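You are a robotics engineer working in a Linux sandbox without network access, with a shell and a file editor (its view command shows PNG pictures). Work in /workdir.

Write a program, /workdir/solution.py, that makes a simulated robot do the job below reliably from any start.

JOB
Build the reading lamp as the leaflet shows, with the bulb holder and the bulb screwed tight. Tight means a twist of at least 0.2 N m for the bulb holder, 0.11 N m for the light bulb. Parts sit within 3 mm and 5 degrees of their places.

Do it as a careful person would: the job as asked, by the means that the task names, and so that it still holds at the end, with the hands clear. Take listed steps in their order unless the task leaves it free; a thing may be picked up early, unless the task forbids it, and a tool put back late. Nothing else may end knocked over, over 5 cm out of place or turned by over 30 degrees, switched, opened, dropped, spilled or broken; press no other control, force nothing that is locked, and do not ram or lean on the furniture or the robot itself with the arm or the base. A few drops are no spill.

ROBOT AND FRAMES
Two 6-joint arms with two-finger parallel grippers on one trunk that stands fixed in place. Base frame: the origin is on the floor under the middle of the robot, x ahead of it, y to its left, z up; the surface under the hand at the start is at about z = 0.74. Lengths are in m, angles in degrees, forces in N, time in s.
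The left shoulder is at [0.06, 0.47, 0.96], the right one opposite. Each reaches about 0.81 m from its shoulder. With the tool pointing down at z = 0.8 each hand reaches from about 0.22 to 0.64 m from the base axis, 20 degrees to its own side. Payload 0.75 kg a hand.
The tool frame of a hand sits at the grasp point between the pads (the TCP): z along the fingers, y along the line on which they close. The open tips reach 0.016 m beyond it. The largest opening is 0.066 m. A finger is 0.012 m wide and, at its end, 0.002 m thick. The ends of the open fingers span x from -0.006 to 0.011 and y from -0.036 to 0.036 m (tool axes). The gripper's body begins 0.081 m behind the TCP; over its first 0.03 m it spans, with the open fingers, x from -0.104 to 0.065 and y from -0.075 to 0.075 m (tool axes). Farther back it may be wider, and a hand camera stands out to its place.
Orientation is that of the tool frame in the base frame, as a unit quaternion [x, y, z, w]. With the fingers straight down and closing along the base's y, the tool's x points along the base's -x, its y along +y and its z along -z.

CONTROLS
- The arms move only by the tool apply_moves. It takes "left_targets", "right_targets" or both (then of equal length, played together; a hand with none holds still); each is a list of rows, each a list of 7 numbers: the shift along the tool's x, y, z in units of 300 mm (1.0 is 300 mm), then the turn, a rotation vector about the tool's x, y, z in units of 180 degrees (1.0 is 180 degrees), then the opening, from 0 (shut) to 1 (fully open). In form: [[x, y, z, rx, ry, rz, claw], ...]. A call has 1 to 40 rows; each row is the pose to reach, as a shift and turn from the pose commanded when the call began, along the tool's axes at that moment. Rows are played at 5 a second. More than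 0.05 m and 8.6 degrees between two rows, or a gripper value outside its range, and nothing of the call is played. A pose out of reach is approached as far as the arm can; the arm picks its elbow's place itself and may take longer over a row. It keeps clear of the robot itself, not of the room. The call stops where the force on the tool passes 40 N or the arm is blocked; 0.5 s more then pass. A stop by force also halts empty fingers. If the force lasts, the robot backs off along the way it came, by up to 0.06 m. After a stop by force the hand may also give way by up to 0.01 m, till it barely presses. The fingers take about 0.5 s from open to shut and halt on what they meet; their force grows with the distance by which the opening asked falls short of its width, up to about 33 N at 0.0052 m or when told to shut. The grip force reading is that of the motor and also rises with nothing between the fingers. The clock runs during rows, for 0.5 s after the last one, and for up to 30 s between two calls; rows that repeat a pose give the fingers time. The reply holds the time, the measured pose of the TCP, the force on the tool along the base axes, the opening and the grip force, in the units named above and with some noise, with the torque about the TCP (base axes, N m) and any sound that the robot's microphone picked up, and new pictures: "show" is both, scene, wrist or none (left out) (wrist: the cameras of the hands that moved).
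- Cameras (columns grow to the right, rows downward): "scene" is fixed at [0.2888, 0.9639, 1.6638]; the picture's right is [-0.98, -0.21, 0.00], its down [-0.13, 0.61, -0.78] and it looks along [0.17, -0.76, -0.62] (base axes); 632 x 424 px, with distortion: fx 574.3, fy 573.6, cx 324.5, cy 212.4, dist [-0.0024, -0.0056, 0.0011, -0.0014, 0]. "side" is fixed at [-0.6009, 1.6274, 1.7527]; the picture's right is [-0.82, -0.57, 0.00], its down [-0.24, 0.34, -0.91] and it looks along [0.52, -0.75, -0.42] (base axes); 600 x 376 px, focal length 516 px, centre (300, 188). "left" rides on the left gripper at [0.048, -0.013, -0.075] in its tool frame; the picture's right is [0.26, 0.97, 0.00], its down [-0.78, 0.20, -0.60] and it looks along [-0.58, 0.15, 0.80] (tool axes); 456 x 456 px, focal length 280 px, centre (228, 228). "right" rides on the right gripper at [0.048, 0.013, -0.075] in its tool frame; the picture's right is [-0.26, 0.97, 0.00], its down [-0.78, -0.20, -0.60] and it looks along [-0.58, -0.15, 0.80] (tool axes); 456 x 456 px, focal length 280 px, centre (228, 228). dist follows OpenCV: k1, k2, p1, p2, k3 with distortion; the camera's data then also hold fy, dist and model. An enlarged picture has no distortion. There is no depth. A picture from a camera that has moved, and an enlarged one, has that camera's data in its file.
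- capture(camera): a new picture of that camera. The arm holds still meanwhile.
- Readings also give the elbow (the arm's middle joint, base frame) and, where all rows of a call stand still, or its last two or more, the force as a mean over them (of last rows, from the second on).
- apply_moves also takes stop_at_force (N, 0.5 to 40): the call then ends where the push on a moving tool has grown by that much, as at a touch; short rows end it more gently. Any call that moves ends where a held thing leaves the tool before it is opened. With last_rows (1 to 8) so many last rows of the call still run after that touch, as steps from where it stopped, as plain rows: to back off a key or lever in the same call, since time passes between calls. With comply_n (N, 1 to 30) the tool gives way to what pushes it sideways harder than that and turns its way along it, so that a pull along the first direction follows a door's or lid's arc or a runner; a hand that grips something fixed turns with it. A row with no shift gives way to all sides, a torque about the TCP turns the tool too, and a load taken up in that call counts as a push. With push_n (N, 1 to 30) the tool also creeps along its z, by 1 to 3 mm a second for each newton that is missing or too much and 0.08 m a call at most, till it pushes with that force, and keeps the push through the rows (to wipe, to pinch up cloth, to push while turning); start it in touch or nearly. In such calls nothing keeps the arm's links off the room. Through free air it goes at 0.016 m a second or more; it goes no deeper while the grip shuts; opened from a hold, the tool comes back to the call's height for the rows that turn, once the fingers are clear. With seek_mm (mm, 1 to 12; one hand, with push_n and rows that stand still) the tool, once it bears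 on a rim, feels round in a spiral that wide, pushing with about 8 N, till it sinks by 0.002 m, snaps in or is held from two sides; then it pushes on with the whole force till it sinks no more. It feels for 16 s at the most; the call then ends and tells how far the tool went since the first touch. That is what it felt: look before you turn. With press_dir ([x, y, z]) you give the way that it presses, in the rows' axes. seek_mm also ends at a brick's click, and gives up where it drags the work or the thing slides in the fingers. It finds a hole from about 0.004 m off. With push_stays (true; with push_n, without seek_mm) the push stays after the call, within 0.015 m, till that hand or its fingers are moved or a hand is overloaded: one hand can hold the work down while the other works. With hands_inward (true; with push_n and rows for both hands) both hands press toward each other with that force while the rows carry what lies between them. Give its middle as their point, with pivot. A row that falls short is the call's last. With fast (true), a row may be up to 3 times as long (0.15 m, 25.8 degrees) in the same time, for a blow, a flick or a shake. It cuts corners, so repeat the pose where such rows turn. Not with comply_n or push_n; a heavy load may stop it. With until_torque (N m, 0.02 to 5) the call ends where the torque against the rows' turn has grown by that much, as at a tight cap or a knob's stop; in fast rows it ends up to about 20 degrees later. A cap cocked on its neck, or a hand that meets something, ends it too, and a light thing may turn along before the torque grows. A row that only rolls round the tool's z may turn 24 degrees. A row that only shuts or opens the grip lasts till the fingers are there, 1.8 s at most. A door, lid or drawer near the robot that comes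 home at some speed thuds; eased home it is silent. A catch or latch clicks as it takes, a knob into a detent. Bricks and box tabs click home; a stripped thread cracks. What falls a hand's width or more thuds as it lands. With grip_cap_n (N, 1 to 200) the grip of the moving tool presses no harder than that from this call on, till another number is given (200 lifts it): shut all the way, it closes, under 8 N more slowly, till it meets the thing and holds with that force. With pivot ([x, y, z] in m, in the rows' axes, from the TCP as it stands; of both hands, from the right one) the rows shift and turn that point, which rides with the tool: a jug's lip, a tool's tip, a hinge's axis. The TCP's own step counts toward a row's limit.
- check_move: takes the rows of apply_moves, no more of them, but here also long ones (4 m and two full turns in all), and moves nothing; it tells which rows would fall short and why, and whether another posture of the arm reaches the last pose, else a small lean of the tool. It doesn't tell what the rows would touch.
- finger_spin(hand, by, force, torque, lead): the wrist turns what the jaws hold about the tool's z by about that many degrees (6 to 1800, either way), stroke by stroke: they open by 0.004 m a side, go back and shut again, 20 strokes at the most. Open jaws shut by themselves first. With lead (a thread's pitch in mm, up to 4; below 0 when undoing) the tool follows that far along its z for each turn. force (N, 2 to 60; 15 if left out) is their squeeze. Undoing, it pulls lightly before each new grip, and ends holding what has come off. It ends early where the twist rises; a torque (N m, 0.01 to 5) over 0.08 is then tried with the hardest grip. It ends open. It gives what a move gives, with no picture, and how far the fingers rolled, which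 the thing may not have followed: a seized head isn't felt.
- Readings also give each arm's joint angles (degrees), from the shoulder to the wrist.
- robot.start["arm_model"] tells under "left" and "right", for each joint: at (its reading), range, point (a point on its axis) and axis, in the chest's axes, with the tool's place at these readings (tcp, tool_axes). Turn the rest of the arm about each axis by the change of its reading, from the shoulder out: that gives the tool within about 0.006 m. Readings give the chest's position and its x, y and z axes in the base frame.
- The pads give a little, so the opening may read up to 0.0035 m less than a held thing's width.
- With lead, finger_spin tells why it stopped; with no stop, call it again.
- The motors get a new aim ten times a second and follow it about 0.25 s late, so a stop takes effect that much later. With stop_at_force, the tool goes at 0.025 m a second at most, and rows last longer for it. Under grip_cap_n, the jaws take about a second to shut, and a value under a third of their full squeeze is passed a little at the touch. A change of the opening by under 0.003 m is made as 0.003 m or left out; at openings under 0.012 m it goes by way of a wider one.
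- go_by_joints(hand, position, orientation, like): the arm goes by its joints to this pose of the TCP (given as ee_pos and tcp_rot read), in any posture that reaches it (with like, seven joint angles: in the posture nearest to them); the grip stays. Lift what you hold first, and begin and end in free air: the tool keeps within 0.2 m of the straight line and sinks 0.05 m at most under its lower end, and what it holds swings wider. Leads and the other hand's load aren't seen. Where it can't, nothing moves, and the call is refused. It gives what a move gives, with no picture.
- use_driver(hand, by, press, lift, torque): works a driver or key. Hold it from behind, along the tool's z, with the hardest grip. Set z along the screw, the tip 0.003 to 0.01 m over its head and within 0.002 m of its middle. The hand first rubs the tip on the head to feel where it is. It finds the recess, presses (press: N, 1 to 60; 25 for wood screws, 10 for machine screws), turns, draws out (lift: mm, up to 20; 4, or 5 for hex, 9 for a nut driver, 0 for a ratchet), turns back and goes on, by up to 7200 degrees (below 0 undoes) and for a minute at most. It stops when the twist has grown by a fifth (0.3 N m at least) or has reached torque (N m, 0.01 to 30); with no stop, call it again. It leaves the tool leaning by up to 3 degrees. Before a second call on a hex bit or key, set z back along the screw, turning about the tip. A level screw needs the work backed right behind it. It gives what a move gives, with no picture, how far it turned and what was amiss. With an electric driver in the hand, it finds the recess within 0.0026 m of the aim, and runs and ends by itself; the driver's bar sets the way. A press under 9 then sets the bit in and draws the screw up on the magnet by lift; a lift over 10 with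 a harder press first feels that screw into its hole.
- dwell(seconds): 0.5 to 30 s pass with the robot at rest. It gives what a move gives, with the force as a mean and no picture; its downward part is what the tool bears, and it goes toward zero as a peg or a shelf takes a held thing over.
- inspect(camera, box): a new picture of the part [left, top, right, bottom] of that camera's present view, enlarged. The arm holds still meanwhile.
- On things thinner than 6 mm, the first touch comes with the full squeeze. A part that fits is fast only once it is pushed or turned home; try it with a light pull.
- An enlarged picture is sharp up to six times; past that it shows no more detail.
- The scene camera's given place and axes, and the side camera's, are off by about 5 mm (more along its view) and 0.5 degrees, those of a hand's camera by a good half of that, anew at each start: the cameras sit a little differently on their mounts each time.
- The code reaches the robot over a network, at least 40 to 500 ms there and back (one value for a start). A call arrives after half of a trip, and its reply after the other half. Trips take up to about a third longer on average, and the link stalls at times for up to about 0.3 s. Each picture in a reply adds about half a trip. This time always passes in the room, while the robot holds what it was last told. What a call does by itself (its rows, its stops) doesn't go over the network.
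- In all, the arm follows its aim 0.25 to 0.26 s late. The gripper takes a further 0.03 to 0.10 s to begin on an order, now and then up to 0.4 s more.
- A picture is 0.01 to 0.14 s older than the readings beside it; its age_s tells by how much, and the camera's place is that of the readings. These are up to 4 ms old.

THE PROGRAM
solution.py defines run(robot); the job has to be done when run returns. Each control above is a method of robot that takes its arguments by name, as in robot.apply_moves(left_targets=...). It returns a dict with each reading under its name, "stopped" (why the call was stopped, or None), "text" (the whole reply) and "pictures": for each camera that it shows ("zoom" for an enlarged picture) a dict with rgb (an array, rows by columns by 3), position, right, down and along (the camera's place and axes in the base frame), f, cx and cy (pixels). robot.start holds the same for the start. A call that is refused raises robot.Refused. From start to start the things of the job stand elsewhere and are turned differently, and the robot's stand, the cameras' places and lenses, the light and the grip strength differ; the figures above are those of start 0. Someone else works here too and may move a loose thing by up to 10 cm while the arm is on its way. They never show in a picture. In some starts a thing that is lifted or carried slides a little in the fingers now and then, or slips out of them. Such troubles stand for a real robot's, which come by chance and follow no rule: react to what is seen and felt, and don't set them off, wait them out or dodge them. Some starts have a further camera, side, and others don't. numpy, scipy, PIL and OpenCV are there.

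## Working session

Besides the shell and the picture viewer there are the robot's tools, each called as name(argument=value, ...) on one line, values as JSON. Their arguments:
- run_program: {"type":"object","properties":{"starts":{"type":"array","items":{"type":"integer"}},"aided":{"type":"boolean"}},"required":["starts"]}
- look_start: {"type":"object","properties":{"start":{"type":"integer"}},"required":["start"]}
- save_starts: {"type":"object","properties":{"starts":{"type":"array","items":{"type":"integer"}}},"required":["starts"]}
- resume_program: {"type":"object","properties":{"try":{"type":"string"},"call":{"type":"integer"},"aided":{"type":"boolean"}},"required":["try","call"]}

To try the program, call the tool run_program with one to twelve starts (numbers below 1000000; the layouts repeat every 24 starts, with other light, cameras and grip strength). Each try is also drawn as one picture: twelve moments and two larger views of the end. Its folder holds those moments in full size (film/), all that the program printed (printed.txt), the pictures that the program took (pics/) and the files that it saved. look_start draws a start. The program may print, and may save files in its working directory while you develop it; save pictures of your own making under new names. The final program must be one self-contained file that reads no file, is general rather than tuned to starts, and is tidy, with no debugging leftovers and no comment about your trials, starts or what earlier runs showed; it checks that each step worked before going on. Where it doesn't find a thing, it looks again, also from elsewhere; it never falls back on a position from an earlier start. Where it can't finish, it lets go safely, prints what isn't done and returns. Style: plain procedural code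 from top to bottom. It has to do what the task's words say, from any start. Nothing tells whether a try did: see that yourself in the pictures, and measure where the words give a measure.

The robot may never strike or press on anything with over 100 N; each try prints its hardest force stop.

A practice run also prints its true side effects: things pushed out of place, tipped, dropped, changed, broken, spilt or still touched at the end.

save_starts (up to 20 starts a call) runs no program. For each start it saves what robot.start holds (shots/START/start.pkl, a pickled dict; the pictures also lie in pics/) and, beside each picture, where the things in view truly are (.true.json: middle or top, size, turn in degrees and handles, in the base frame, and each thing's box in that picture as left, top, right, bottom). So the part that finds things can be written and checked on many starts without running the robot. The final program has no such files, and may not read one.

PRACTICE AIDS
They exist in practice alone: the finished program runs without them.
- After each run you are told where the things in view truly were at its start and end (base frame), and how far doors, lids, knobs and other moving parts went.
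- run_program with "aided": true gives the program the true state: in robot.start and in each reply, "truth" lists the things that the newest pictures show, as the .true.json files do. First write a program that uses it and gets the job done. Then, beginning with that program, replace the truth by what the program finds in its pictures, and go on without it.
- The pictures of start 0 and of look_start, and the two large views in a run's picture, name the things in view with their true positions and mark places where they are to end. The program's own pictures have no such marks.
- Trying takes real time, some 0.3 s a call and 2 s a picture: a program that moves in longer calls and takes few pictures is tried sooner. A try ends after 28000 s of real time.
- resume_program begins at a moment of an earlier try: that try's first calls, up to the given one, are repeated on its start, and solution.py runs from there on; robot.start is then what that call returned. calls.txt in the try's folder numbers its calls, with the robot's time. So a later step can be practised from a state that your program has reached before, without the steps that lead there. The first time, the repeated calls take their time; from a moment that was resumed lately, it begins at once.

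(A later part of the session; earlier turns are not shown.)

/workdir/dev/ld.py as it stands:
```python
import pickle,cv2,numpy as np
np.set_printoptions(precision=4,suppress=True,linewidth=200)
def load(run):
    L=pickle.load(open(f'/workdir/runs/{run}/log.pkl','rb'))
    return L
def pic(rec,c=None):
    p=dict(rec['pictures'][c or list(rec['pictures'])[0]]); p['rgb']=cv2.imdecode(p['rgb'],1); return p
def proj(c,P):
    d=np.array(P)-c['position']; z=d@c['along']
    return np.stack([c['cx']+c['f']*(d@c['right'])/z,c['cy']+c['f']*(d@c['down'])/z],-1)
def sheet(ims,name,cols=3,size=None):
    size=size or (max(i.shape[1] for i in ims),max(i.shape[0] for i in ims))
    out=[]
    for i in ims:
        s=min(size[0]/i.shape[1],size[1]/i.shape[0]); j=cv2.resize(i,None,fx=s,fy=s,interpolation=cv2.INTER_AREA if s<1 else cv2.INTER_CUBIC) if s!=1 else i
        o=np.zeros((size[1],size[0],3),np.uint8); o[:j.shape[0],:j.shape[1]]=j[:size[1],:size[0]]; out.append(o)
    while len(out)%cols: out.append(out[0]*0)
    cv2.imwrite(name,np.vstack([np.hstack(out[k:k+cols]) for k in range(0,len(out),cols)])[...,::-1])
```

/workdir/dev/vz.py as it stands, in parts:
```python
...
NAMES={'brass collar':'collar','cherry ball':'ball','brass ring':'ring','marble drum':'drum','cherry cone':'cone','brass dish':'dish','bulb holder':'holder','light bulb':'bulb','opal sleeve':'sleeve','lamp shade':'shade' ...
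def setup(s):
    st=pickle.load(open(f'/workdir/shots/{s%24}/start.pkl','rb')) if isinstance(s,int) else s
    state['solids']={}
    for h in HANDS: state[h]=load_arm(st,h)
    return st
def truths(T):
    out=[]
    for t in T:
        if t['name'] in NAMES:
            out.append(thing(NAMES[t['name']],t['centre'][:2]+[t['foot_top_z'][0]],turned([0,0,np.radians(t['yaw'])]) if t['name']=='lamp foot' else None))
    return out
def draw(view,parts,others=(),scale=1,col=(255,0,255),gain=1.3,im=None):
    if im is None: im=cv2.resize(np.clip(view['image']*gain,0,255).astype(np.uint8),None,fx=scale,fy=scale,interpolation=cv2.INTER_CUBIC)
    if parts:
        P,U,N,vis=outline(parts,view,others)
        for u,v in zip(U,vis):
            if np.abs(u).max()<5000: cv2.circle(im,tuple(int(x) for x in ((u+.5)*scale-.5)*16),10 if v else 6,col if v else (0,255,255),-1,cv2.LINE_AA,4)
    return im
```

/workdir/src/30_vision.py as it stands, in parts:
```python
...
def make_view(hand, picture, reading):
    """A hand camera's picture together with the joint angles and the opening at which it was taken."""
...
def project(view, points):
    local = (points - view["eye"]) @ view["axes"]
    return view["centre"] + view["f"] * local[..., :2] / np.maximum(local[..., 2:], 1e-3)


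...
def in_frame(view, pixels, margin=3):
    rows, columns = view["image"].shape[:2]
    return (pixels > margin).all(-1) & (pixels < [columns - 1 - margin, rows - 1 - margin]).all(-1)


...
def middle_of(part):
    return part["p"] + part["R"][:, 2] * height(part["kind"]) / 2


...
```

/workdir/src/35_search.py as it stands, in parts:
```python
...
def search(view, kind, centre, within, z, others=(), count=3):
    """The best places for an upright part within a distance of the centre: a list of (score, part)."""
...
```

run_program(starts=[0,1,2,3,5,8], aided=true)

```text
start 0: the program ran to its end; ended at 51 s after 46 calls; force stops 0; side effects: none; picture: runs/012_start0/film.png
truly, at the start (base frame, m): lamp foot middle [0.544, -0.106, 0.823], turned -114.0 degrees; brass collar middle [0.542, 0.194, 0.752], turned -7.0 degrees; cherry ball middle [0.653, 0.271, 0.764], turned -7.0 degrees; brass ring middle [0.443, 0.206, 0.751], turned -7.0 degrees; marble drum middle [0.642, 0.182, 0.758], turned -7.0 degrees; brass ring middle [0.553, 0.283, 0.751], turned -7.0 degrees; cherry cone middle [0.454, 0.295, 0.76], turned -7.0 degrees; brass dish middle [0.457, -0.321, 0.753], turned 3.0 degrees; opal sleeve middle [0.537, -0.317, 0.794], turned 3.0 degrees; lamp shade middle [0.652, -0.362, 0.775], turned 3.0 degrees; bulb holder middle [0.537, -0.417, 0.763], turned 3.0 degrees; light bulb middle [0.472, -0.42, 0.779], turned 3.0 degrees; grey bead tray middle [0.548, 0.239, 0.747], turned -97.0 degrees
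truly, at the end (base frame, m): lamp foot middle [0.544, -0.106, 0.823], turned -114.0 degrees; brass collar middle [0.542, 0.194, 0.752], turned -7.0 degrees; cherry ball middle [0.653, 0.271, 0.764], turned -7.0 degrees; brass ring middle [0.443, 0.206, 0.751], turned -7.0 degrees; marble drum middle [0.642, 0.182, 0.758], turned -7.0 degrees; brass ring middle [0.553, 0.283, 0.751], turned -7.0 degrees; cherry cone middle [0.454, 0.295, 0.76], turned -7.0 degrees; brass dish middle [0.457, -0.321, 0.753], turned 3.0 degrees; opal sleeve middle [0.537, -0.317, 0.794], turned 3.0 degrees; lamp shade middle [0.652, -0.362, 0.775], turned 3.0 degrees; bulb holder middle [0.537, -0.417, 0.763], turned 3.0 degrees; light bulb middle [0.472, -0.42, 0.779], turned 3.0 degrees; divider middle [0.385, 0.543, 0.784], turned -90.0 degrees; brass finial middle [0.275, 0.53, 0.754], turned 0.0 degrees; divider middle [0.385, 0.591, 0.784], turned -90.0 degrees; brass finial middle [0.275, 0.58, 0.754], turned 0.0 degrees
left 0 0 0 [0.497  0.2471 1.0268] [27. 28. 57.  0. 95.  2.]
left 0 0 0 [0.5282 0.2413 0.932 ] [26. 36. 61. -0. 83.  1.]
left 0 0 75 [0.5574 0.2736 0.951 ] [ 22.  39.  52.  -0.  89. -79.]
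left 0 0 150 [0.5966 0.2476 0.951 ] None
left 0 35 160 [0.4961 0.287  0.9256] [  22.    9.  113.    5.   23. -167.]
left 50 30 100 [0.4608 0.2282 0.9159] [ 42.  19.  98. -34.  56. -15.]
left 0 0 -75 [0.543  0.2002 0.951 ] [29. 45. 41.  0. 94. 79.]
left -50 30 -100 [0.5086 0.3023 0.9244] [10. 20. 95. 33. 57. 18.]
left 0 0 -150 [0.5892 0.2095 0.951 ] None
left 0 25 0 [0.4392 0.2796 0.9318] [ 27.   3. 115.  -1.  36.   3.]
left 0 10 0 [ 0.4819 -0.0102  1.0255] None
left 0 35 120 [0.5096 0.0574 1.0037] [  41.   29.   66.    4.   50. -128.]
right 0 0 0 [ 0.4748 -0.3561  1.0476] [15. 14. 74. -0. 92.  2.]
right 0 0 0 [ 0.5066 -0.3573  0.9528] [14. 22. 80. -0. 78.  1.]
right 0 0 75 [ 0.5325 -0.3209  0.9718] [17. 29. 66.  0. 86. 80.]
right 0 0 150 [ 0.5759 -0.3427  0.9718] [ 14.  38.  50.   0.  92. 151.]
right 0 35 160 [ 0.4669 -0.375   0.9503] [ 13.  -3. 123.  -0.  25. 161.]
right 50 30 100 [ 0.4761 -0.4133  0.9463] [ -5.   8. 107.  34.  57.  15.]
right 0 0 -75 [ 0.5269 -0.3976  0.9718] [  9.  24.  74.  -0.  82. -79.]
right -50 30 -100 [ 0.4422 -0.3316  0.9355] [ 33.   7. 111. -35.  56. -11.]
right 0 0 -150 [ 0.5729 -0.3824  0.9718] [  10.   35.   55.   -0.   90. -153.]
right 0 25 0 [ 0.4112 -0.3758  0.9523] [ 16.  -9. 126.  -2.  39.   4.]
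right 0 10 0 [ 0.4718 -0.1168  1.0262] [41. 32. 50. -0. 88.  2.]
right 0 35 120 [ 0.45   -0.1056  1.0191] [ 44.  13.  88.  -4.  44. 127.]

start 1: the program ran to its end; ended at 67 s after 46 calls; force stops 0; side effects: none; picture: runs/012_start1/film.png
truly, at the start (base frame, m): lamp foot middle [0.549, -0.116, 0.823], turned -97.0 degrees; brass collar middle [0.548, 0.183, 0.752], turned -7.0 degrees; cherry ball middle [0.658, 0.261, 0.764], turned -7.0 degrees; brass ring middle [0.449, 0.195, 0.751], turned -7.0 degrees; marble drum middle [0.647, 0.171, 0.758], turned -7.0 degrees; brass ring middle [0.559, 0.273, 0.751], turned -7.0 degrees; cherry cone middle [0.46, 0.285, 0.76], turned -7.0 degrees; brass dish middle [0.458, -0.332, 0.753], turned 2.0 degrees; opal sleeve middle [0.538, -0.328, 0.794], turned 2.0 degrees; lamp shade middle [0.653, -0.374, 0.775], turned 2.0 degrees; bulb holder middle [0.537, -0.429, 0.763], turned 2.0 degrees; light bulb middle [0.472, -0.431, 0.779], turned 2.0 degrees; grey shade tray middle [0.575, -0.377, 0.752], turned -88.0 degrees
truly, at the end (base frame, m): lamp foot middle [0.549, -0.116, 0.823], turned -97.0 degrees; brass collar middle [0.548, 0.183, 0.752], turned -7.0 degrees; cherry ball middle [0.658, 0.261, 0.764], turned -7.0 degrees; brass ring middle [0.449, 0.195, 0.751], turned -7.0 degrees; marble drum middle [0.647, 0.171, 0.758], turned -7.0 degrees; brass ring middle [0.559, 0.273, 0.751], turned -7.0 degrees; cherry cone middle [0.46, 0.285, 0.76], turned -7.0 degrees; brass dish middle [0.458, -0.332, 0.753], turned 2.0 degrees; opal sleeve middle [0.538, -0.328, 0.794], turned 2.0 degrees; lamp shade middle [0.653, -0.374, 0.775], turned 2.0 degrees; bulb holder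 middle [0.537, -0.429, 0.763], turned 2.0 degrees; light bulb middle [0.472, -0.431, 0.779], turned 2.0 degrees; divider middle [0.385, 0.543, 0.784], turned -90.0 degrees; brass finial middle [0.275, 0.53, 0.754], turned 0.0 degrees; divider middle [0.385, 0.591, 0.784], turned -90.0 degrees; brass finial middle [0.275, 0.58, 0.754], turned 0.0 degrees
left 0 0 0 [0.4973 0.2465 1.0267] [27. 28. 57.  0. 96.  2.]
left 0 0 0 [0.5285 0.2409 0.9319] [26. 36. 61.  0. 83.  1.]
left 0 0 75 [0.557  0.2732 0.9508] [ 22.  39.  52.  -0.  89. -79.]
left 0 0 150 [0.5962 0.2477 0.9508] None
left 0 35 160 [0.4958 0.2872 0.9252] [  22.    9.  113.    5.   23. -167.]
left 50 30 100 [0.4608 0.2277 0.9157] [ 43.  19.  98. -34.  56. -15.]
left 0 0 -75 [0.5434 0.2004 0.9508] [29. 45. 41.  0. 94. 79.]
left -50 30 -100 [0.5091 0.3022 0.9244] [10. 20. 95. 33. 57. 18.]
left 0 0 -150 [0.5891 0.2101 0.9508] None
left 0 25 0 [0.4395 0.2792 0.9319] [ 27.   3. 115.  -1.  37.   3.]
left 0 10 0 [ 0.482  -0.0107  1.0255] None
left 0 35 120 [0.5091 0.0574 1.0034] [  41.   29.   66.    4.   50. -128.]
right 0 0 0 [ 0.4754 -0.3564  1.0472] [15. 14. 74. -0. 92.  2.]
right 0 0 0 [ 0.5071 -0.3574  0.9524] [14. 22. 80. -0. 78.  1.]
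right 0 0 75 [ 0.5325 -0.3214  0.9714] [17. 29. 66.  0. 86. 79.]
right 0 0 150 [ 0.5754 -0.3428  0.9714] [ 14.  38.  50.   0.  92. 151.]
right 0 35 160 [ 0.4668 -0.375   0.9497] [ 13.  -3. 123.  -0.  25. 161.]
right 50 30 100 [ 0.4765 -0.4136  0.9458] [ -5.   8. 107.  34.  57.  15.]
right 0 0 -75 [ 0.5271 -0.3972  0.9714] [  9.  24.  74.  -0.  82. -79.]
right -50 30 -100 [ 0.4427 -0.3314  0.9353] [ 33.   7. 111. -35.  56. -11.]
right 0 0 -150 [ 0.5726 -0.382   0.9714] [  10.   35.   55.   -0.   90. -153.]
right 0 25 0 [ 0.4118 -0.3759  0.9521] [ 16.  -9. 125.  -2.  39.   4.]
right 0 10 0 [ 0.4724 -0.1168  1.026 ] [41. 32. 50. -0. 88.  2.]
right 0 35 120 [ 0.45   -0.1059  1.0185] [ 44.  13.  88.  -4.  44. 127.]

start 2: the program ran to its end; ended at 57 s after 46 calls; force stops 0; side effects: none; picture: runs/012_start2/film.png
truly, at the start (base frame, m): lamp foot middle [0.551, -0.087, 0.823], turned -96.0 degrees; brass collar middle [0.565, 0.197, 0.752], turned -7.0 degrees; cherry ball middle [0.675, 0.275, 0.764], turned -7.0 degrees; brass ring middle [0.466, 0.209, 0.751], turned -7.0 degrees; marble drum middle [0.665, 0.185, 0.758], turned -7.0 degrees; brass ring middle [0.576, 0.287, 0.751], turned -7.0 degrees; cherry cone middle [0.477, 0.298, 0.76], turned -7.0 degrees; brass dish middle [0.449, -0.293, 0.753], turned 5.0 degrees; opal sleeve middle [0.529, -0.285, 0.794], turned 5.0 degrees; lamp shade middle [0.646, -0.325, 0.775], turned 5.0 degrees; light bulb middle [0.468, -0.391, 0.779], turned 5.0 degrees; grey shade tray middle [0.568, -0.332, 0.752], turned -85.0 degrees
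truly, at the end (base frame, m): lamp foot middle [0.551, -0.087, 0.823], turned -96.0 degrees; brass collar middle [0.565, 0.197, 0.752], turned -7.0 degrees; cherry ball middle [0.675, 0.275, 0.764], turned -7.0 degrees; brass ring middle [0.466, 0.209, 0.751], turned -7.0 degrees; marble drum middle [0.665, 0.185, 0.758], turned -7.0 degrees; brass ring middle [0.576, 0.287, 0.751], turned -7.0 degrees; cherry cone middle [0.477, 0.298, 0.76], turned -7.0 degrees; brass dish middle [0.449, -0.293, 0.753], turned 5.0 degrees; opal sleeve middle [0.529, -0.285, 0.794], turned 5.0 degrees; lamp shade middle [0.646, -0.325, 0.775], turned 5.0 degrees; bulb holder middle [0.533, -0.385, 0.763], turned 5.0 degrees; light bulb middle [0.468, -0.391, 0.779], turned 5.0 degrees; divider middle [0.385, 0.543, 0.784], turned -90.0 degrees; brass finial middle [0.275, 0.53, 0.754], turned 0.0 degrees; divider middle [0.385, 0.591, 0.784], turned -90.0 degrees; brass finial middle [0.275, 0.58, 0.754], turned 0.0 degrees
left 0 0 0 [0.4954 0.2469 1.0264] [27. 27. 58.  0. 95.  2.]
left 0 0 0 [0.527  0.2412 0.9317] [26. 35. 62. -0. 83.  1.]
left 0 0 75 [0.5569 0.2749 0.9506] [ 21.  39.  53.  -0.  89. -79.]
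left 0 0 150 [0.5977 0.2483 0.9506] None
left 0 35 160 [0.4973 0.2875 0.9258] [  22.    9.  113.    5.   23. -167.]
left 50 30 100 [0.4601 0.2292 0.9154] [ 42.  19.  99. -34.  55. -15.]
left 0 0 -75 [0.5428 0.1989 0.9506] [29. 45. 41.  0. 94. 79.]
left -50 30 -100 [0.5078 0.3011 0.9245] [10. 19. 95. 33. 57. 18.]
left 0 0 -150 [0.5904 0.209  0.9506] None
left 0 25 0 [0.438  0.2793 0.931 ] [ 27.   3. 116.  -1.  36.   3.]
left 0 10 0 [ 0.4805 -0.0098  1.025 ] None
left 0 35 120 [0.5107 0.0582 1.0034] [  41.   29.   66.    5.   50. -128.]
right 0 0 0 [ 0.4736 -0.3587  1.047 ] [15. 14. 75.  0. 92.  2.]
right 0 0 0 [ 0.5056 -0.3597  0.9523] [14. 22. 81.  0. 78.  1.]
right 0 0 75 [ 0.53   -0.3205  0.9712] [18. 28. 67.  0. 85. 80.]
right 0 0 150 [ 0.5756 -0.3401  0.9712] [ 14.  38.  50.   0.  92. 151.]
right 0 35 160 [ 0.4673 -0.3724  0.9503] [ 14.  -3. 123.  -1.  25. 162.]
right 50 30 100 [ 0.4739 -0.4137  0.9449] [ -5.   8. 108.  34.  57.  15.]
right 0 0 -75 [ 0.5289 -0.3992  0.9712] [  9.  24.  73.  -0.  83. -79.]
right -50 30 -100 [ 0.4433 -0.3339  0.9362] [ 33.   7. 111. -34.  56. -12.]
right 0 0 -150 [ 0.575  -0.3809  0.9712] [  10.   35.   54.   -0.   90. -153.]
right 0 25 0 [ 0.4104 -0.3782  0.9511] [ 15.  -9. 126.  -2.  39.   3.]
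right 0 10 0 [ 0.472  -0.1195  1.0254] [41. 32. 51. -0. 87.  1.]
right 0 35 120 [ 0.448  -0.104   1.0181] [ 45.  13.  88.  -5.  44. 128.]

start 3: the program ran to its end; ended at 56 s after 46 calls; force stops 0; side effects: none; picture: runs/012_start3/film.png
truly, at the start (base frame, m): lamp foot middle [0.57, -0.053, 0.823], turned -69.0 degrees; brass collar middle [0.586, 0.193, 0.752], turned 11.0 degrees; cherry ball middle [0.667, 0.3, 0.764], turned 11.0 degrees; brass ring middle [0.488, 0.174, 0.751], turned 11.0 degrees; marble drum middle [0.684, 0.212, 0.758], turned 11.0 degrees; brass ring middle [0.569, 0.281, 0.751], turned 11.0 degrees; cherry cone middle [0.471, 0.262, 0.76], turned 11.0 degrees; brass dish middle [0.464, -0.316, 0.753], turned -4.0 degrees; opal sleeve middle [0.543, -0.321, 0.794], turned -4.0 degrees; lamp shade middle [0.653, -0.378, 0.775], turned -4.0 degrees; bulb holder middle [0.532, -0.42, 0.763], turned -4.0 degrees; light bulb middle [0.467, -0.416, 0.779], turned -4.0 degrees; divider middle [0.385, 0.687, 0.784], turned -90.0 degrees; divider middle [0.385, 0.639, 0.784], turned -90.0 degrees; divider middle [0.385, 0.591, 0.784], turned -90.0 degrees; brass finial middle [0.275, 0.63, 0.754], turned 0.0 degrees
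truly, at the end (base frame, m): lamp foot middle [0.57, -0.053, 0.823], turned -69.0 degrees; brass collar middle [0.586, 0.193, 0.752], turned 11.0 degrees; cherry ball middle [0.667, 0.3, 0.764], turned 11.0 degrees; brass ring middle [0.488, 0.174, 0.751], turned 11.0 degrees; marble drum middle [0.684, 0.212, 0.758], turned 11.0 degrees; brass ring middle [0.569, 0.281, 0.751], turned 11.0 degrees; cherry cone middle [0.471, 0.262, 0.76], turned 11.0 degrees; brass dish middle [0.464, -0.316, 0.753], turned -4.0 degrees; opal sleeve middle [0.543, -0.321, 0.794], turned -4.0 degrees; lamp shade middle [0.653, -0.378, 0.775], turned -4.0 degrees; bulb holder middle [0.532, -0.42, 0.763], turned -4.0 degrees; light bulb middle [0.467, -0.416, 0.779], turned -4.0 degrees; divider middle [0.385, 0.543, 0.784], turned -90.0 degrees; brass finial middle [0.275, 0.53, 0.754], turned 0.0 degrees; divider middle [0.385, 0.591, 0.784], turned -90.0 degrees; brass finial middle [0.275, 0.58, 0.754], turned 0.0 degrees
left 0 0 0 [0.4959 0.2461 1.0261] [27. 27. 57. -0. 95.  2.]
left 0 0 0 [0.5273 0.2404 0.9313] [26. 36. 62. -0. 83.  1.]
left 0 0 75 [0.5562 0.2743 0.9502] [ 22.  39.  53.  -0.  89. -79.]
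left 0 0 150 [0.597  0.2488 0.9502] None
left 0 35 160 [0.497 0.288 0.925] [  22.    9.  113.    5.   23. -167.]
left 50 30 100 [0.46   0.2285 0.9147] [ 43.  19.  98. -34.  55. -15.]
left 0 0 -75 [0.5436 0.1991 0.9502] [29. 45. 41.  0. 94. 79.]
left -50 30 -100 [0.5087 0.3008 0.9244] [10. 20. 95. 33. 57. 18.]
left 0 0 -150 [0.5904 0.2099 0.9502] None
left 0 25 0 [0.4385 0.2785 0.9309] [ 27.   3. 115.  -1.  36.   3.]
left 0 10 0 [ 0.4807 -0.0107  1.0247] None
left 0 35 120 [0.5102 0.0583 1.0027] [  41.   29.   66.    5.   50. -128.]
right 0 0 0 [ 0.4761 -0.3585  1.0468] [15. 14. 74. -0. 92.  2.]
right 0 0 0 [ 0.508  -0.3595  0.952 ] [14. 22. 80. -0. 78.  1.]
right 0 0 75 [ 0.5308 -0.3227  0.9709] [17. 28. 67.  0. 85. 79.]
right 0 0 150 [ 0.5736 -0.3414  0.9709] [ 14.  37.  51.   0.  92. 151.]
right 0 35 160 [ 0.4657 -0.3732  0.9487] [ 14.  -3. 123.  -1.  25. 161.]
right 50 30 100 [ 0.4757 -0.4151  0.9443] [ -5.   8. 108.  34.  57.  15.]
right 0 0 -75 [ 0.5294 -0.3969  0.9709] [  9.  24.  73.  -0.  83. -79.]
right -50 30 -100 [ 0.4448 -0.332   0.9359] [ 33.   8. 110. -34.  56. -12.]
right 0 0 -150 [ 0.5729 -0.3798  0.9709] [  10.   35.   55.   -0.   90. -153.]
right 0 25 0 [ 0.4128 -0.378   0.9519] [ 15.  -9. 125.  -2.  39.   3.]
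right 0 10 0 [ 0.4741 -0.1182  1.0256] [40. 33. 49. -0. 88.  1.]
right 0 35 120 [ 0.4483 -0.1061  1.017 ] [ 44.  13.  89.  -4.  44. 127.]

start 5: the program ran to its end; ended at 64 s after 46 calls; force stops 0; side effects: none; picture: runs/012_start5/film.png
truly, at the start (base frame, m): lamp foot middle [0.553, -0.064, 0.823], turned -89.0 degrees; brass collar middle [0.568, 0.174, 0.752], turned -1.0 degrees; cherry ball middle [0.669, 0.262, 0.764], turned -1.0 degrees; brass ring middle [0.468, 0.176, 0.751], turned -1.0 degrees; marble drum middle [0.668, 0.172, 0.758], turned -1.0 degrees; brass ring middle [0.569, 0.264, 0.751], turned -1.0 degrees; cherry cone middle [0.469, 0.266, 0.76], turned -1.0 degrees; brass dish middle [0.453, -0.317, 0.753], turned 2.0 degrees; opal sleeve middle [0.533, -0.314, 0.794], turned 2.0 degrees; lamp shade middle [0.648, -0.361, 0.775], turned 2.0 degrees; bulb holder middle [0.532, -0.415, 0.763], turned 2.0 degrees; light bulb middle [0.467, -0.417, 0.779], turned 2.0 degrees; grey bead tray middle [0.568, 0.219, 0.747], turned -91.0 degrees; grey shade tray middle [0.57, -0.363, 0.752], turned -88.0 degrees; divider middle [0.385, 0.543, 0.784], turned -90.0 degrees; spindle middle [0.495, 0.54, 0.796], turned 0.0 degrees
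truly, at the end (base frame, m): lamp foot middle [0.553, -0.064, 0.823], turned -89.0 degrees; brass collar middle [0.568, 0.174, 0.752], turned -1.0 degrees; cherry ball middle [0.669, 0.262, 0.764], turned -1.0 degrees; brass ring middle [0.468, 0.176, 0.751], turned -1.0 degrees; marble drum middle [0.668, 0.172, 0.758], turned -1.0 degrees; brass ring middle [0.569, 0.264, 0.751], turned -1.0 degrees; cherry cone middle [0.469, 0.266, 0.76], turned -1.0 degrees; brass dish middle [0.453, -0.317, 0.753], turned 2.0 degrees; opal sleeve middle [0.533, -0.314, 0.794], turned 2.0 degrees; lamp shade middle [0.648, -0.361, 0.775], turned 2.0 degrees; bulb holder middle [0.532, -0.415, 0.763], turned 2.0 degrees; light bulb middle [0.467, -0.417, 0.779], turned 2.0 degrees; divider middle [0.385, 0.543, 0.784], turned -90.0 degrees; brass finial middle [0.275, 0.53, 0.754], turned 0.0 degrees; divider middle [0.385, 0.591, 0.784], turned -90.0 degrees; brass finial middle [0.275, 0.58, 0.754], turned 0.0 degrees
left 0 0 0 [0.4957 0.2462 1.0264] [27. 27. 57.  0. 95.  2.]
left 0 0 0 [0.5272 0.2406 0.9316] [26. 36. 62.  0. 83.  1.]
left 0 0 75 [0.5564 0.2745 0.9505] [ 22.  39.  53.  -0.  89. -79.]
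left 0 0 150 [0.5972 0.2487 0.9505] None
left 0 35 160 [0.4971 0.288  0.9254] [  22.    9.  113.    5.   23. -167.]
left 50 30 100 [0.4599 0.2287 0.9151] [ 43.  19.  99. -34.  55. -15.]
left 0 0 -75 [0.5434 0.199  0.9505] [29. 45. 41.  0. 94. 79.]
left -50 30 -100 [0.5085 0.301  0.9246] [10. 20. 95. 33. 57. 18.]
left 0 0 -150 [0.5905 0.2096 0.9505] None
left 0 25 0 [0.4382 0.2788 0.9311] [ 27.   3. 115.  -1.  36.   3.]
left 0 10 0 [ 0.4805 -0.0105  1.025 ] None
left 0 35 120 [0.5103 0.0585 1.003 ] [  41.   29.   66.    5.   50. -128.]
right 0 0 0 [ 0.4755 -0.3593  1.0471] [15. 14. 74. -0. 92.  2.]
right 0 0 0 [ 0.5072 -0.3602  0.9523] [14. 22. 80. -0. 78.  1.]
right 0 0 75 [ 0.5298 -0.3222  0.9712] [17. 28. 67.  0. 85. 79.]
right 0 0 150 [ 0.5738 -0.3404  0.9712] [ 14.  37.  51.   0.  92. 151.]
right 0 35 160 [ 0.4658 -0.3723  0.9493] [ 14.  -3. 123.  -1.  25. 162.]
right 50 30 100 [ 0.4746 -0.4151  0.9443] [ -5.   8. 108.  34.  57.  15.]
right 0 0 -75 [ 0.5299 -0.3978  0.9712] [  9.  24.  73.  -0.  83. -79.]
right -50 30 -100 [ 0.4447 -0.3329  0.9365] [ 33.   7. 110. -34.  56. -12.]
right 0 0 -150 [ 0.5739 -0.3795  0.9712] [  10.   35.   55.   -0.   90. -153.]
right 0 25 0 [ 0.412  -0.3788  0.9518] [ 15.  -9. 126.  -1.  39.   3.]
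right 0 10 0 [ 0.4738 -0.1193  1.0257] [40. 32. 50. -0. 88.  1.]
right 0 35 120 [ 0.4474 -0.1055  1.0171] [ 44.  13.  89.  -5.  44. 128.]

start 8: the program ran to its end; ended at 69 s after 46 calls; force stops 0; side effects: none; picture: runs/012_start8/film.png
truly, at the start (base frame, m): lamp foot middle [0.551, -0.093, 0.823], turned -83.0 degrees; brass collar middle [0.559, 0.18, 0.752], turned 5.0 degrees; cherry ball middle [0.65, 0.278, 0.764], turned 5.0 degrees; brass ring middle [0.46, 0.17, 0.751], turned 5.0 degrees; marble drum middle [0.659, 0.189, 0.758], turned 5.0 degrees; brass ring middle [0.551, 0.269, 0.751], turned 5.0 degrees; cherry cone middle [0.451, 0.26, 0.76], turned 5.0 degrees; brass dish middle [0.451, -0.337, 0.753], turned 4.0 degrees; opal sleeve middle [0.531, -0.331, 0.794], turned 4.0 degrees; lamp shade middle [0.647, -0.374, 0.775], turned 4.0 degrees; bulb holder middle [0.532, -0.431, 0.763], turned 4.0 degrees; light bulb middle [0.467, -0.436, 0.779], turned 4.0 degrees; grey bead tray middle [0.555, 0.224, 0.747], turned -85.0 degrees; grey shade tray middle [0.569, -0.379, 0.752], turned -86.0 degrees
truly, at the end (base frame, m): lamp foot middle [0.551, -0.093, 0.823], turned -83.0 degrees; brass collar middle [0.559, 0.18, 0.752], turned 5.0 degrees; cherry ball middle [0.65, 0.278, 0.764], turned 5.0 degrees; brass ring middle [0.46, 0.17, 0.751], turned 5.0 degrees; marble drum middle [0.659, 0.189, 0.758], turned 5.0 degrees; brass ring middle [0.551, 0.269, 0.751], turned 5.0 degrees; cherry cone middle [0.451, 0.26, 0.76], turned 5.0 degrees; brass dish middle [0.451, -0.337, 0.753], turned 4.0 degrees; opal sleeve middle [0.531, -0.331, 0.794], turned 4.0 degrees; lamp shade middle [0.647,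 -0.374, 0.775], turned 4.0 degrees; bulb holder middle [0.532, -0.431, 0.763], turned 4.0 degrees; light bulb middle [0.467, -0.436, 0.779], turned 4.0 degrees; divider middle [0.385, 0.543, 0.784], turned -90.0 degrees; divider middle [0.385, 0.591, 0.784], turned -90.0 degrees; spindle middle [0.495, 0.54, 0.796], turned 0.0 degrees; grey shade tray middle [0.569, -0.379, 0.752], turned -86.0 degrees
left 0 0 0 [0.4972 0.2467 1.0268] [27. 28. 57.  0. 96.  2.]
left 0 0 0 [0.5285 0.2411 0.932 ] [26. 36. 61.  0. 83.  1.]
left 0 0 75 [0.5572 0.2734 0.951 ] [ 22.  39.  52.  -0.  89. -79.]
left 0 0 150 [0.5963 0.2477 0.951 ] None
left 0 35 160 [0.4959 0.2871 0.9254] [  22.    9.  113.    5.   23. -167.]
left 50 30 100 [0.4608 0.2279 0.9158] [ 42.  19.  98. -34.  56. -15.]
left 0 0 -75 [0.5433 0.2004 0.951 ] [29. 45. 41.  0. 94. 79.]
left -50 30 -100 [0.5089 0.3023 0.9244] [10. 20. 95. 33. 57. 18.]
left 0 0 -150 [0.5891 0.2099 0.951 ] None
left 0 25 0 [0.4393 0.2793 0.9319] [ 27.   3. 115.  -1.  37.   3.]
left 0 10 0 [ 0.482  -0.0105  1.0256] None
left 0 35 120 [0.5092 0.0574 1.0036] [  41.   29.   66.    4.   50. -128.]
right 0 0 0 [ 0.4738 -0.3568  1.0483] [15. 14. 74. -0. 92.  2.]
right 0 0 0 [ 0.5056 -0.3579  0.9535] [14. 22. 80. -0. 78.  1.]
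right 0 0 75 [ 0.5317 -0.32    0.9724] [18. 29. 66.  0. 86. 80.]
right 0 0 150 [ 0.5765 -0.3416  0.9724] [ 14.  38.  49.   0.  92. 151.]
right 0 35 160 [ 0.4672 -0.3742  0.9514] [ 13.  -3. 123.  -1.  25. 161.]
right 50 30 100 [ 0.4749 -0.4132  0.9468] [ -5.   8. 108.  33.  57.  15.]
right 0 0 -75 [ 0.5272 -0.3988  0.9724] [  9.  24.  74.  -0.  83. -79.]
right -50 30 -100 [ 0.4416 -0.3325  0.9364] [ 33.   7. 111. -34.  56. -12.]
right 0 0 -150 [ 0.5741 -0.3824  0.9724] [  10.   35.   55.   -0.   90. -153.]
right 0 25 0 [ 0.4099 -0.3765  0.9524] [ 16. -10. 126.  -2.  39.   4.]
right 0 10 0 [ 0.4711 -0.118   1.0267] [41. 32. 50. -0. 88.  2.]
right 0 35 120 [ 0.449  -0.1048  1.0198] [ 44.  13.  88.  -4.  44. 128.]
```

```bash
cd /workdir/dev; cat > t2.py <<'E'
from vz import *
import sys
def views_of(run):
    L=load(run); setup(L[0]['start']); V=[]
    T={}
    for r in L:
        for t in r.get('truth',[]):
            if t['name'] in NAMES: T[(t['name'],round(t['centre'][0],2),round(t['centre'][1],2))]=t
        if r['tag'] in('capture','inspect'):
            h=r['args']['camera']; v=make_view(h,pic(r),r); v['n']=r['n']; V.append(v)
    return L,V,truths(T.values())
if __name__=='__main__':
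    L,V,T=views_of(sys.argv[1])
    sheet([np.clip(v['image'],0,255).astype(np.uint8) for v in V],'a.png',cols=6,size=(330,330))
E
python3 t2.py 012_start3
```

```text
(no output)
```

View /workdir/dev/a.png

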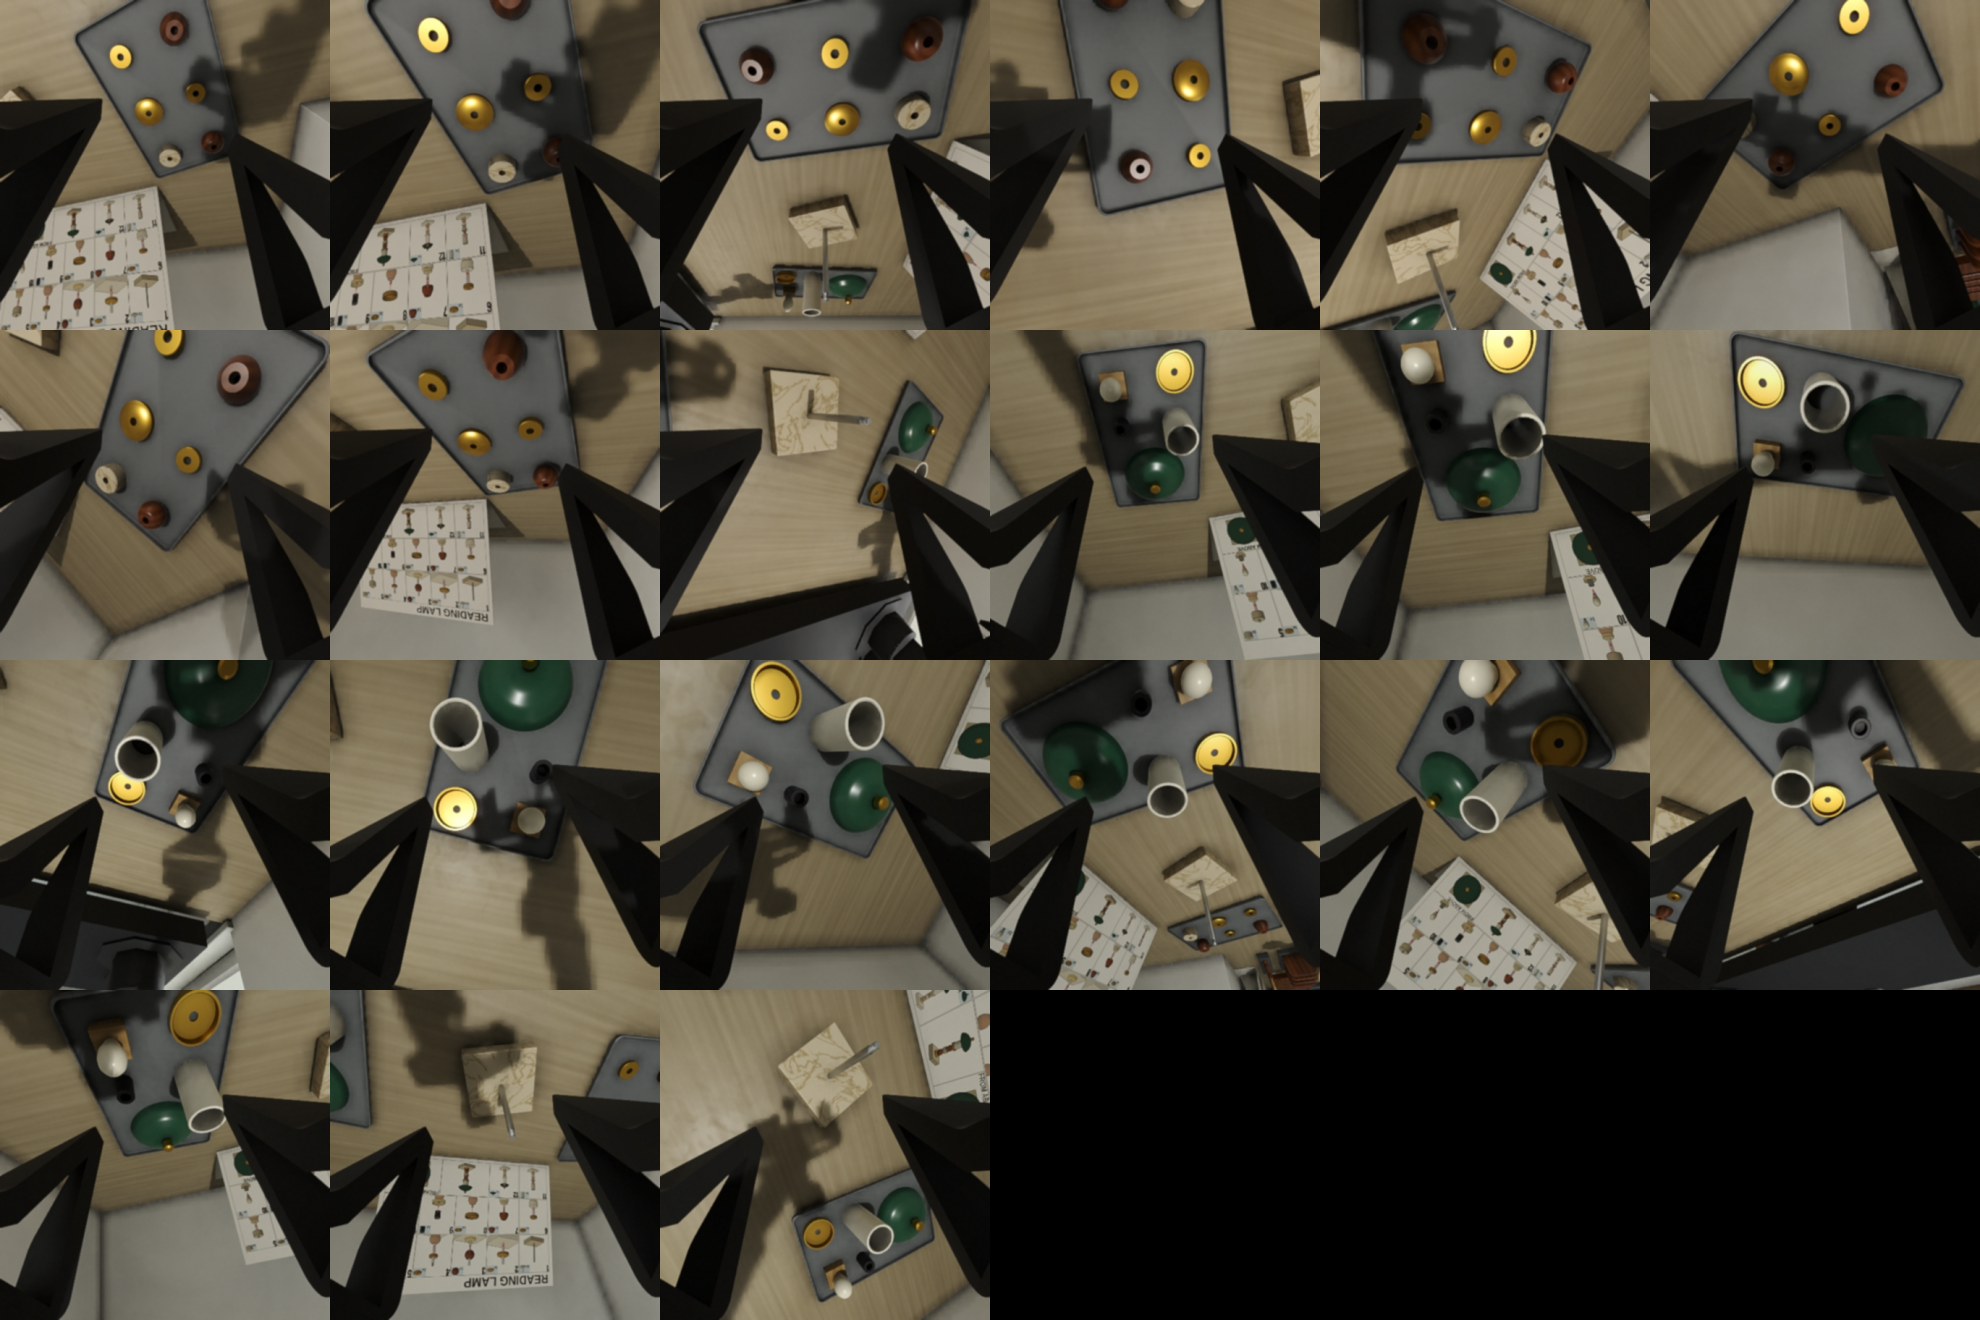

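```bash
cd /workdir/dev; cat > t3.py <<'E'
from t2 import *
import time
L,V,T=views_of(sys.argv[1])
ims=[]
for v in V:
    h=v['hand']; kinds=['collar','ball','ring','drum','cone'] if h=='left' else ['dish','holder','bulb','sleeve','shade']
    t0=time.time(); out=[];parts=[]
    for t in T:
        if t['kind'] not in kinds+['foot']: continue
        if not in_frame(v,project(v,middle_of(t))): continue
        b=search(v,t['kind'],t['p'],0.06,t['p'][2],count=2)
        if b:
            out.append('%s %.2f/%.2f %s'%(t['kind'],b[0][0],b[1][0] if len(b)>1 else 0,((b[0][1]['p']-t['p'])[:2]*1000).round().astype(int)))
            if b[0][0]>.1: parts.append(b[0][1])
    print(v['n'],h,'%.1fs'%(time.time()-t0),' | '.join(out))
    ims.append(draw(v,parts))
sheet(ims,'a.png',cols=6,size=(330,330))
E
python3 t3.py 012_start8
```

```text
4 left 0.9s collar 0.74/0.05 [ 4 17] | ball 0.69/0.06 [14 11] | ring 0.56/0.03 [ 6 24] | drum 0.78/0.26 [4 9] | ring 0.83/0.54 [11 17] | cone 0.34/0.08 [10 22]
6 left 0.6s collar 0.75/0.05 [ 2 13] | ball 0.67/0.05 [12  4] | drum 0.78/0.24 [0 4] | ring 0.82/0.49 [10 11]
8 left 1.6s foot 0.21/0.12 [-11  46] | collar 0.73/0.04 [ 0 17] | ball 0.48/0.07 [7 5] | ring 0.42/0.04 [ 3 28] | drum 0.76/0.19 [-4  9] | ring 0.77/0.64 [ 6 14] | cone 0.47/0.03 [ 8 22]
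10 left 0.8s collar 0.71/0.08 [-10   6] | ball 0.03/0.03 [-25 -11] | ring 0.81/0.29 [-7 19] | drum 0.73/0.16 [-14  -5] | ring 0.90/0.48 [-1  1] | cone 0.35/0.09 [ 2 12]
12 left 1.3s foot 0.33/0.10 [-18 -18] | collar 0.82/0.10 [ 6 -4] | ball 0.63/0.04 [ 30 -13] | ring 0.06/0.05 [57 72] | drum 0.60/0.22 [ 11 -14] | ring 0.74/0.09 [19 -1] | cone 0.43/0.06 [15  7]
14 left 0.7s collar 0.80/0.04 [ 6 13] | ball 0.42/0.06 [16  9] | drum 0.58/0.23 [4 4] | ring 0.78/0.40 [12 14] | cone 0.75/0.06 [12 18]
16 left 0.7s collar 0.72/0.09 [-17  15] | ball 0.62/0.07 [-9 -4] | drum 0.46/0.16 [-25   2] | ring 0.83/0.49 [-7  8] | cone 0.28/0.04 [-2 17]
18 left 0.9s collar 0.80/0.06 [-10   4] | ball 0.61/0.03 [  9 -13] | ring 0.59/0.34 [-10  15] | drum 0.58/0.18 [-12  -9] | ring 0.79/0.29 [4 0] | cone 0.59/0.10 [2 8]
20 left 0.9s foot 0.31/0.12 [ 0 25]
23 right 0.8s dish 0.60/0.03 [25 -7] | sleeve 0.43/0.39 [19 -6] | shade 0.67/0.07 [25 -4] | holder 0.47/0.18 [26 -7] | bulb 0.88/0.47 [25 -5]
25 right 0.8s sleeve 0.40/0.38 [12 -4] | shade 0.60/0.09 [18  0] | holder 0.44/0.18 [21 -3] | bulb 0.85/0.44 [21 -4]
27 right 0.9s dish 0.72/0.05 [ 18 -11] | sleeve 0.52/0.37 [10 -6] | shade 0.26/0.04 [18 -4] | holder 0.51/0.26 [18 -6] | bulb 0.58/0.41 [18 -4]
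29 right 0.9s dish 0.34/0.04 [16 -7] | sleeve 0.51/0.28 [ 8 -4] | shade 0.43/0.00 [7 0] | holder 0.45/0.29 [12 -5] | bulb 0.51/0.27 [17 -1]
31 right 0.9s dish 0.33/0.06 [ 9 -2] | sleeve 0.67/0.52 [2 2] | shade 0.56/0.00 [4 7] | holder 0.47/0.21 [11  2] | bulb 0.91/0.36 [11  1]
33 right 0.8s dish 0.66/0.04 [  9 -20] | sleeve 0.52/0.27 [  0 -19] | shade 0.60/0.00 [  0 -14] | holder 0.51/0.27 [  7 -15] | bulb 0.52/0.31 [ 3 -8]
35 right 1.7s foot 0.32/0.14 [  4 -18] | dish 0.45/0.05 [18 -7] | sleeve 0.55/0.26 [10 -4] | shade 0.58/0.00 [14  0] | holder 0.66/0.30 [17 -2] | bulb 0.74/0.32 [17 -5]
37 right 1.2s foot 0.55/0.05 [-4 21] | dish 0.68/0.08 [14 11] | sleeve 0.73/0.26 [12 17] | shade 0.36/0.05 [18 25] | holder 0.79/0.18 [22 18]
39 right 1.2s dish 0.69/0.15 [16 -9] | sleeve 0.43/0.32 [ 8 -4] | shade 0.46/0.00 [7 0] | holder 0.37/0.20 [14 -2] | bulb 0.25/0.22 [75  5]
41 right 0.9s dish 0.62/0.06 [23 -2] | sleeve 0.79/0.22 [19  2] | shade 0.32/0.07 [32  7] | holder 0.73/0.14 [30 -1] | bulb 0.51/0.39 [24 -1]
43 right 0.9s foot 0.27/0.12 [14 11]
45 right 1.5s foot 0.33/0.10 [ 7 11] | dish 0.68/0.16 [23  9] | sleeve 0.66/0.31 [19  8] | shade 0.57/0.13 [29  7] | holder 0.54/0.09 [27  6] | bulb 0.35/0.33 [56 29]
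```

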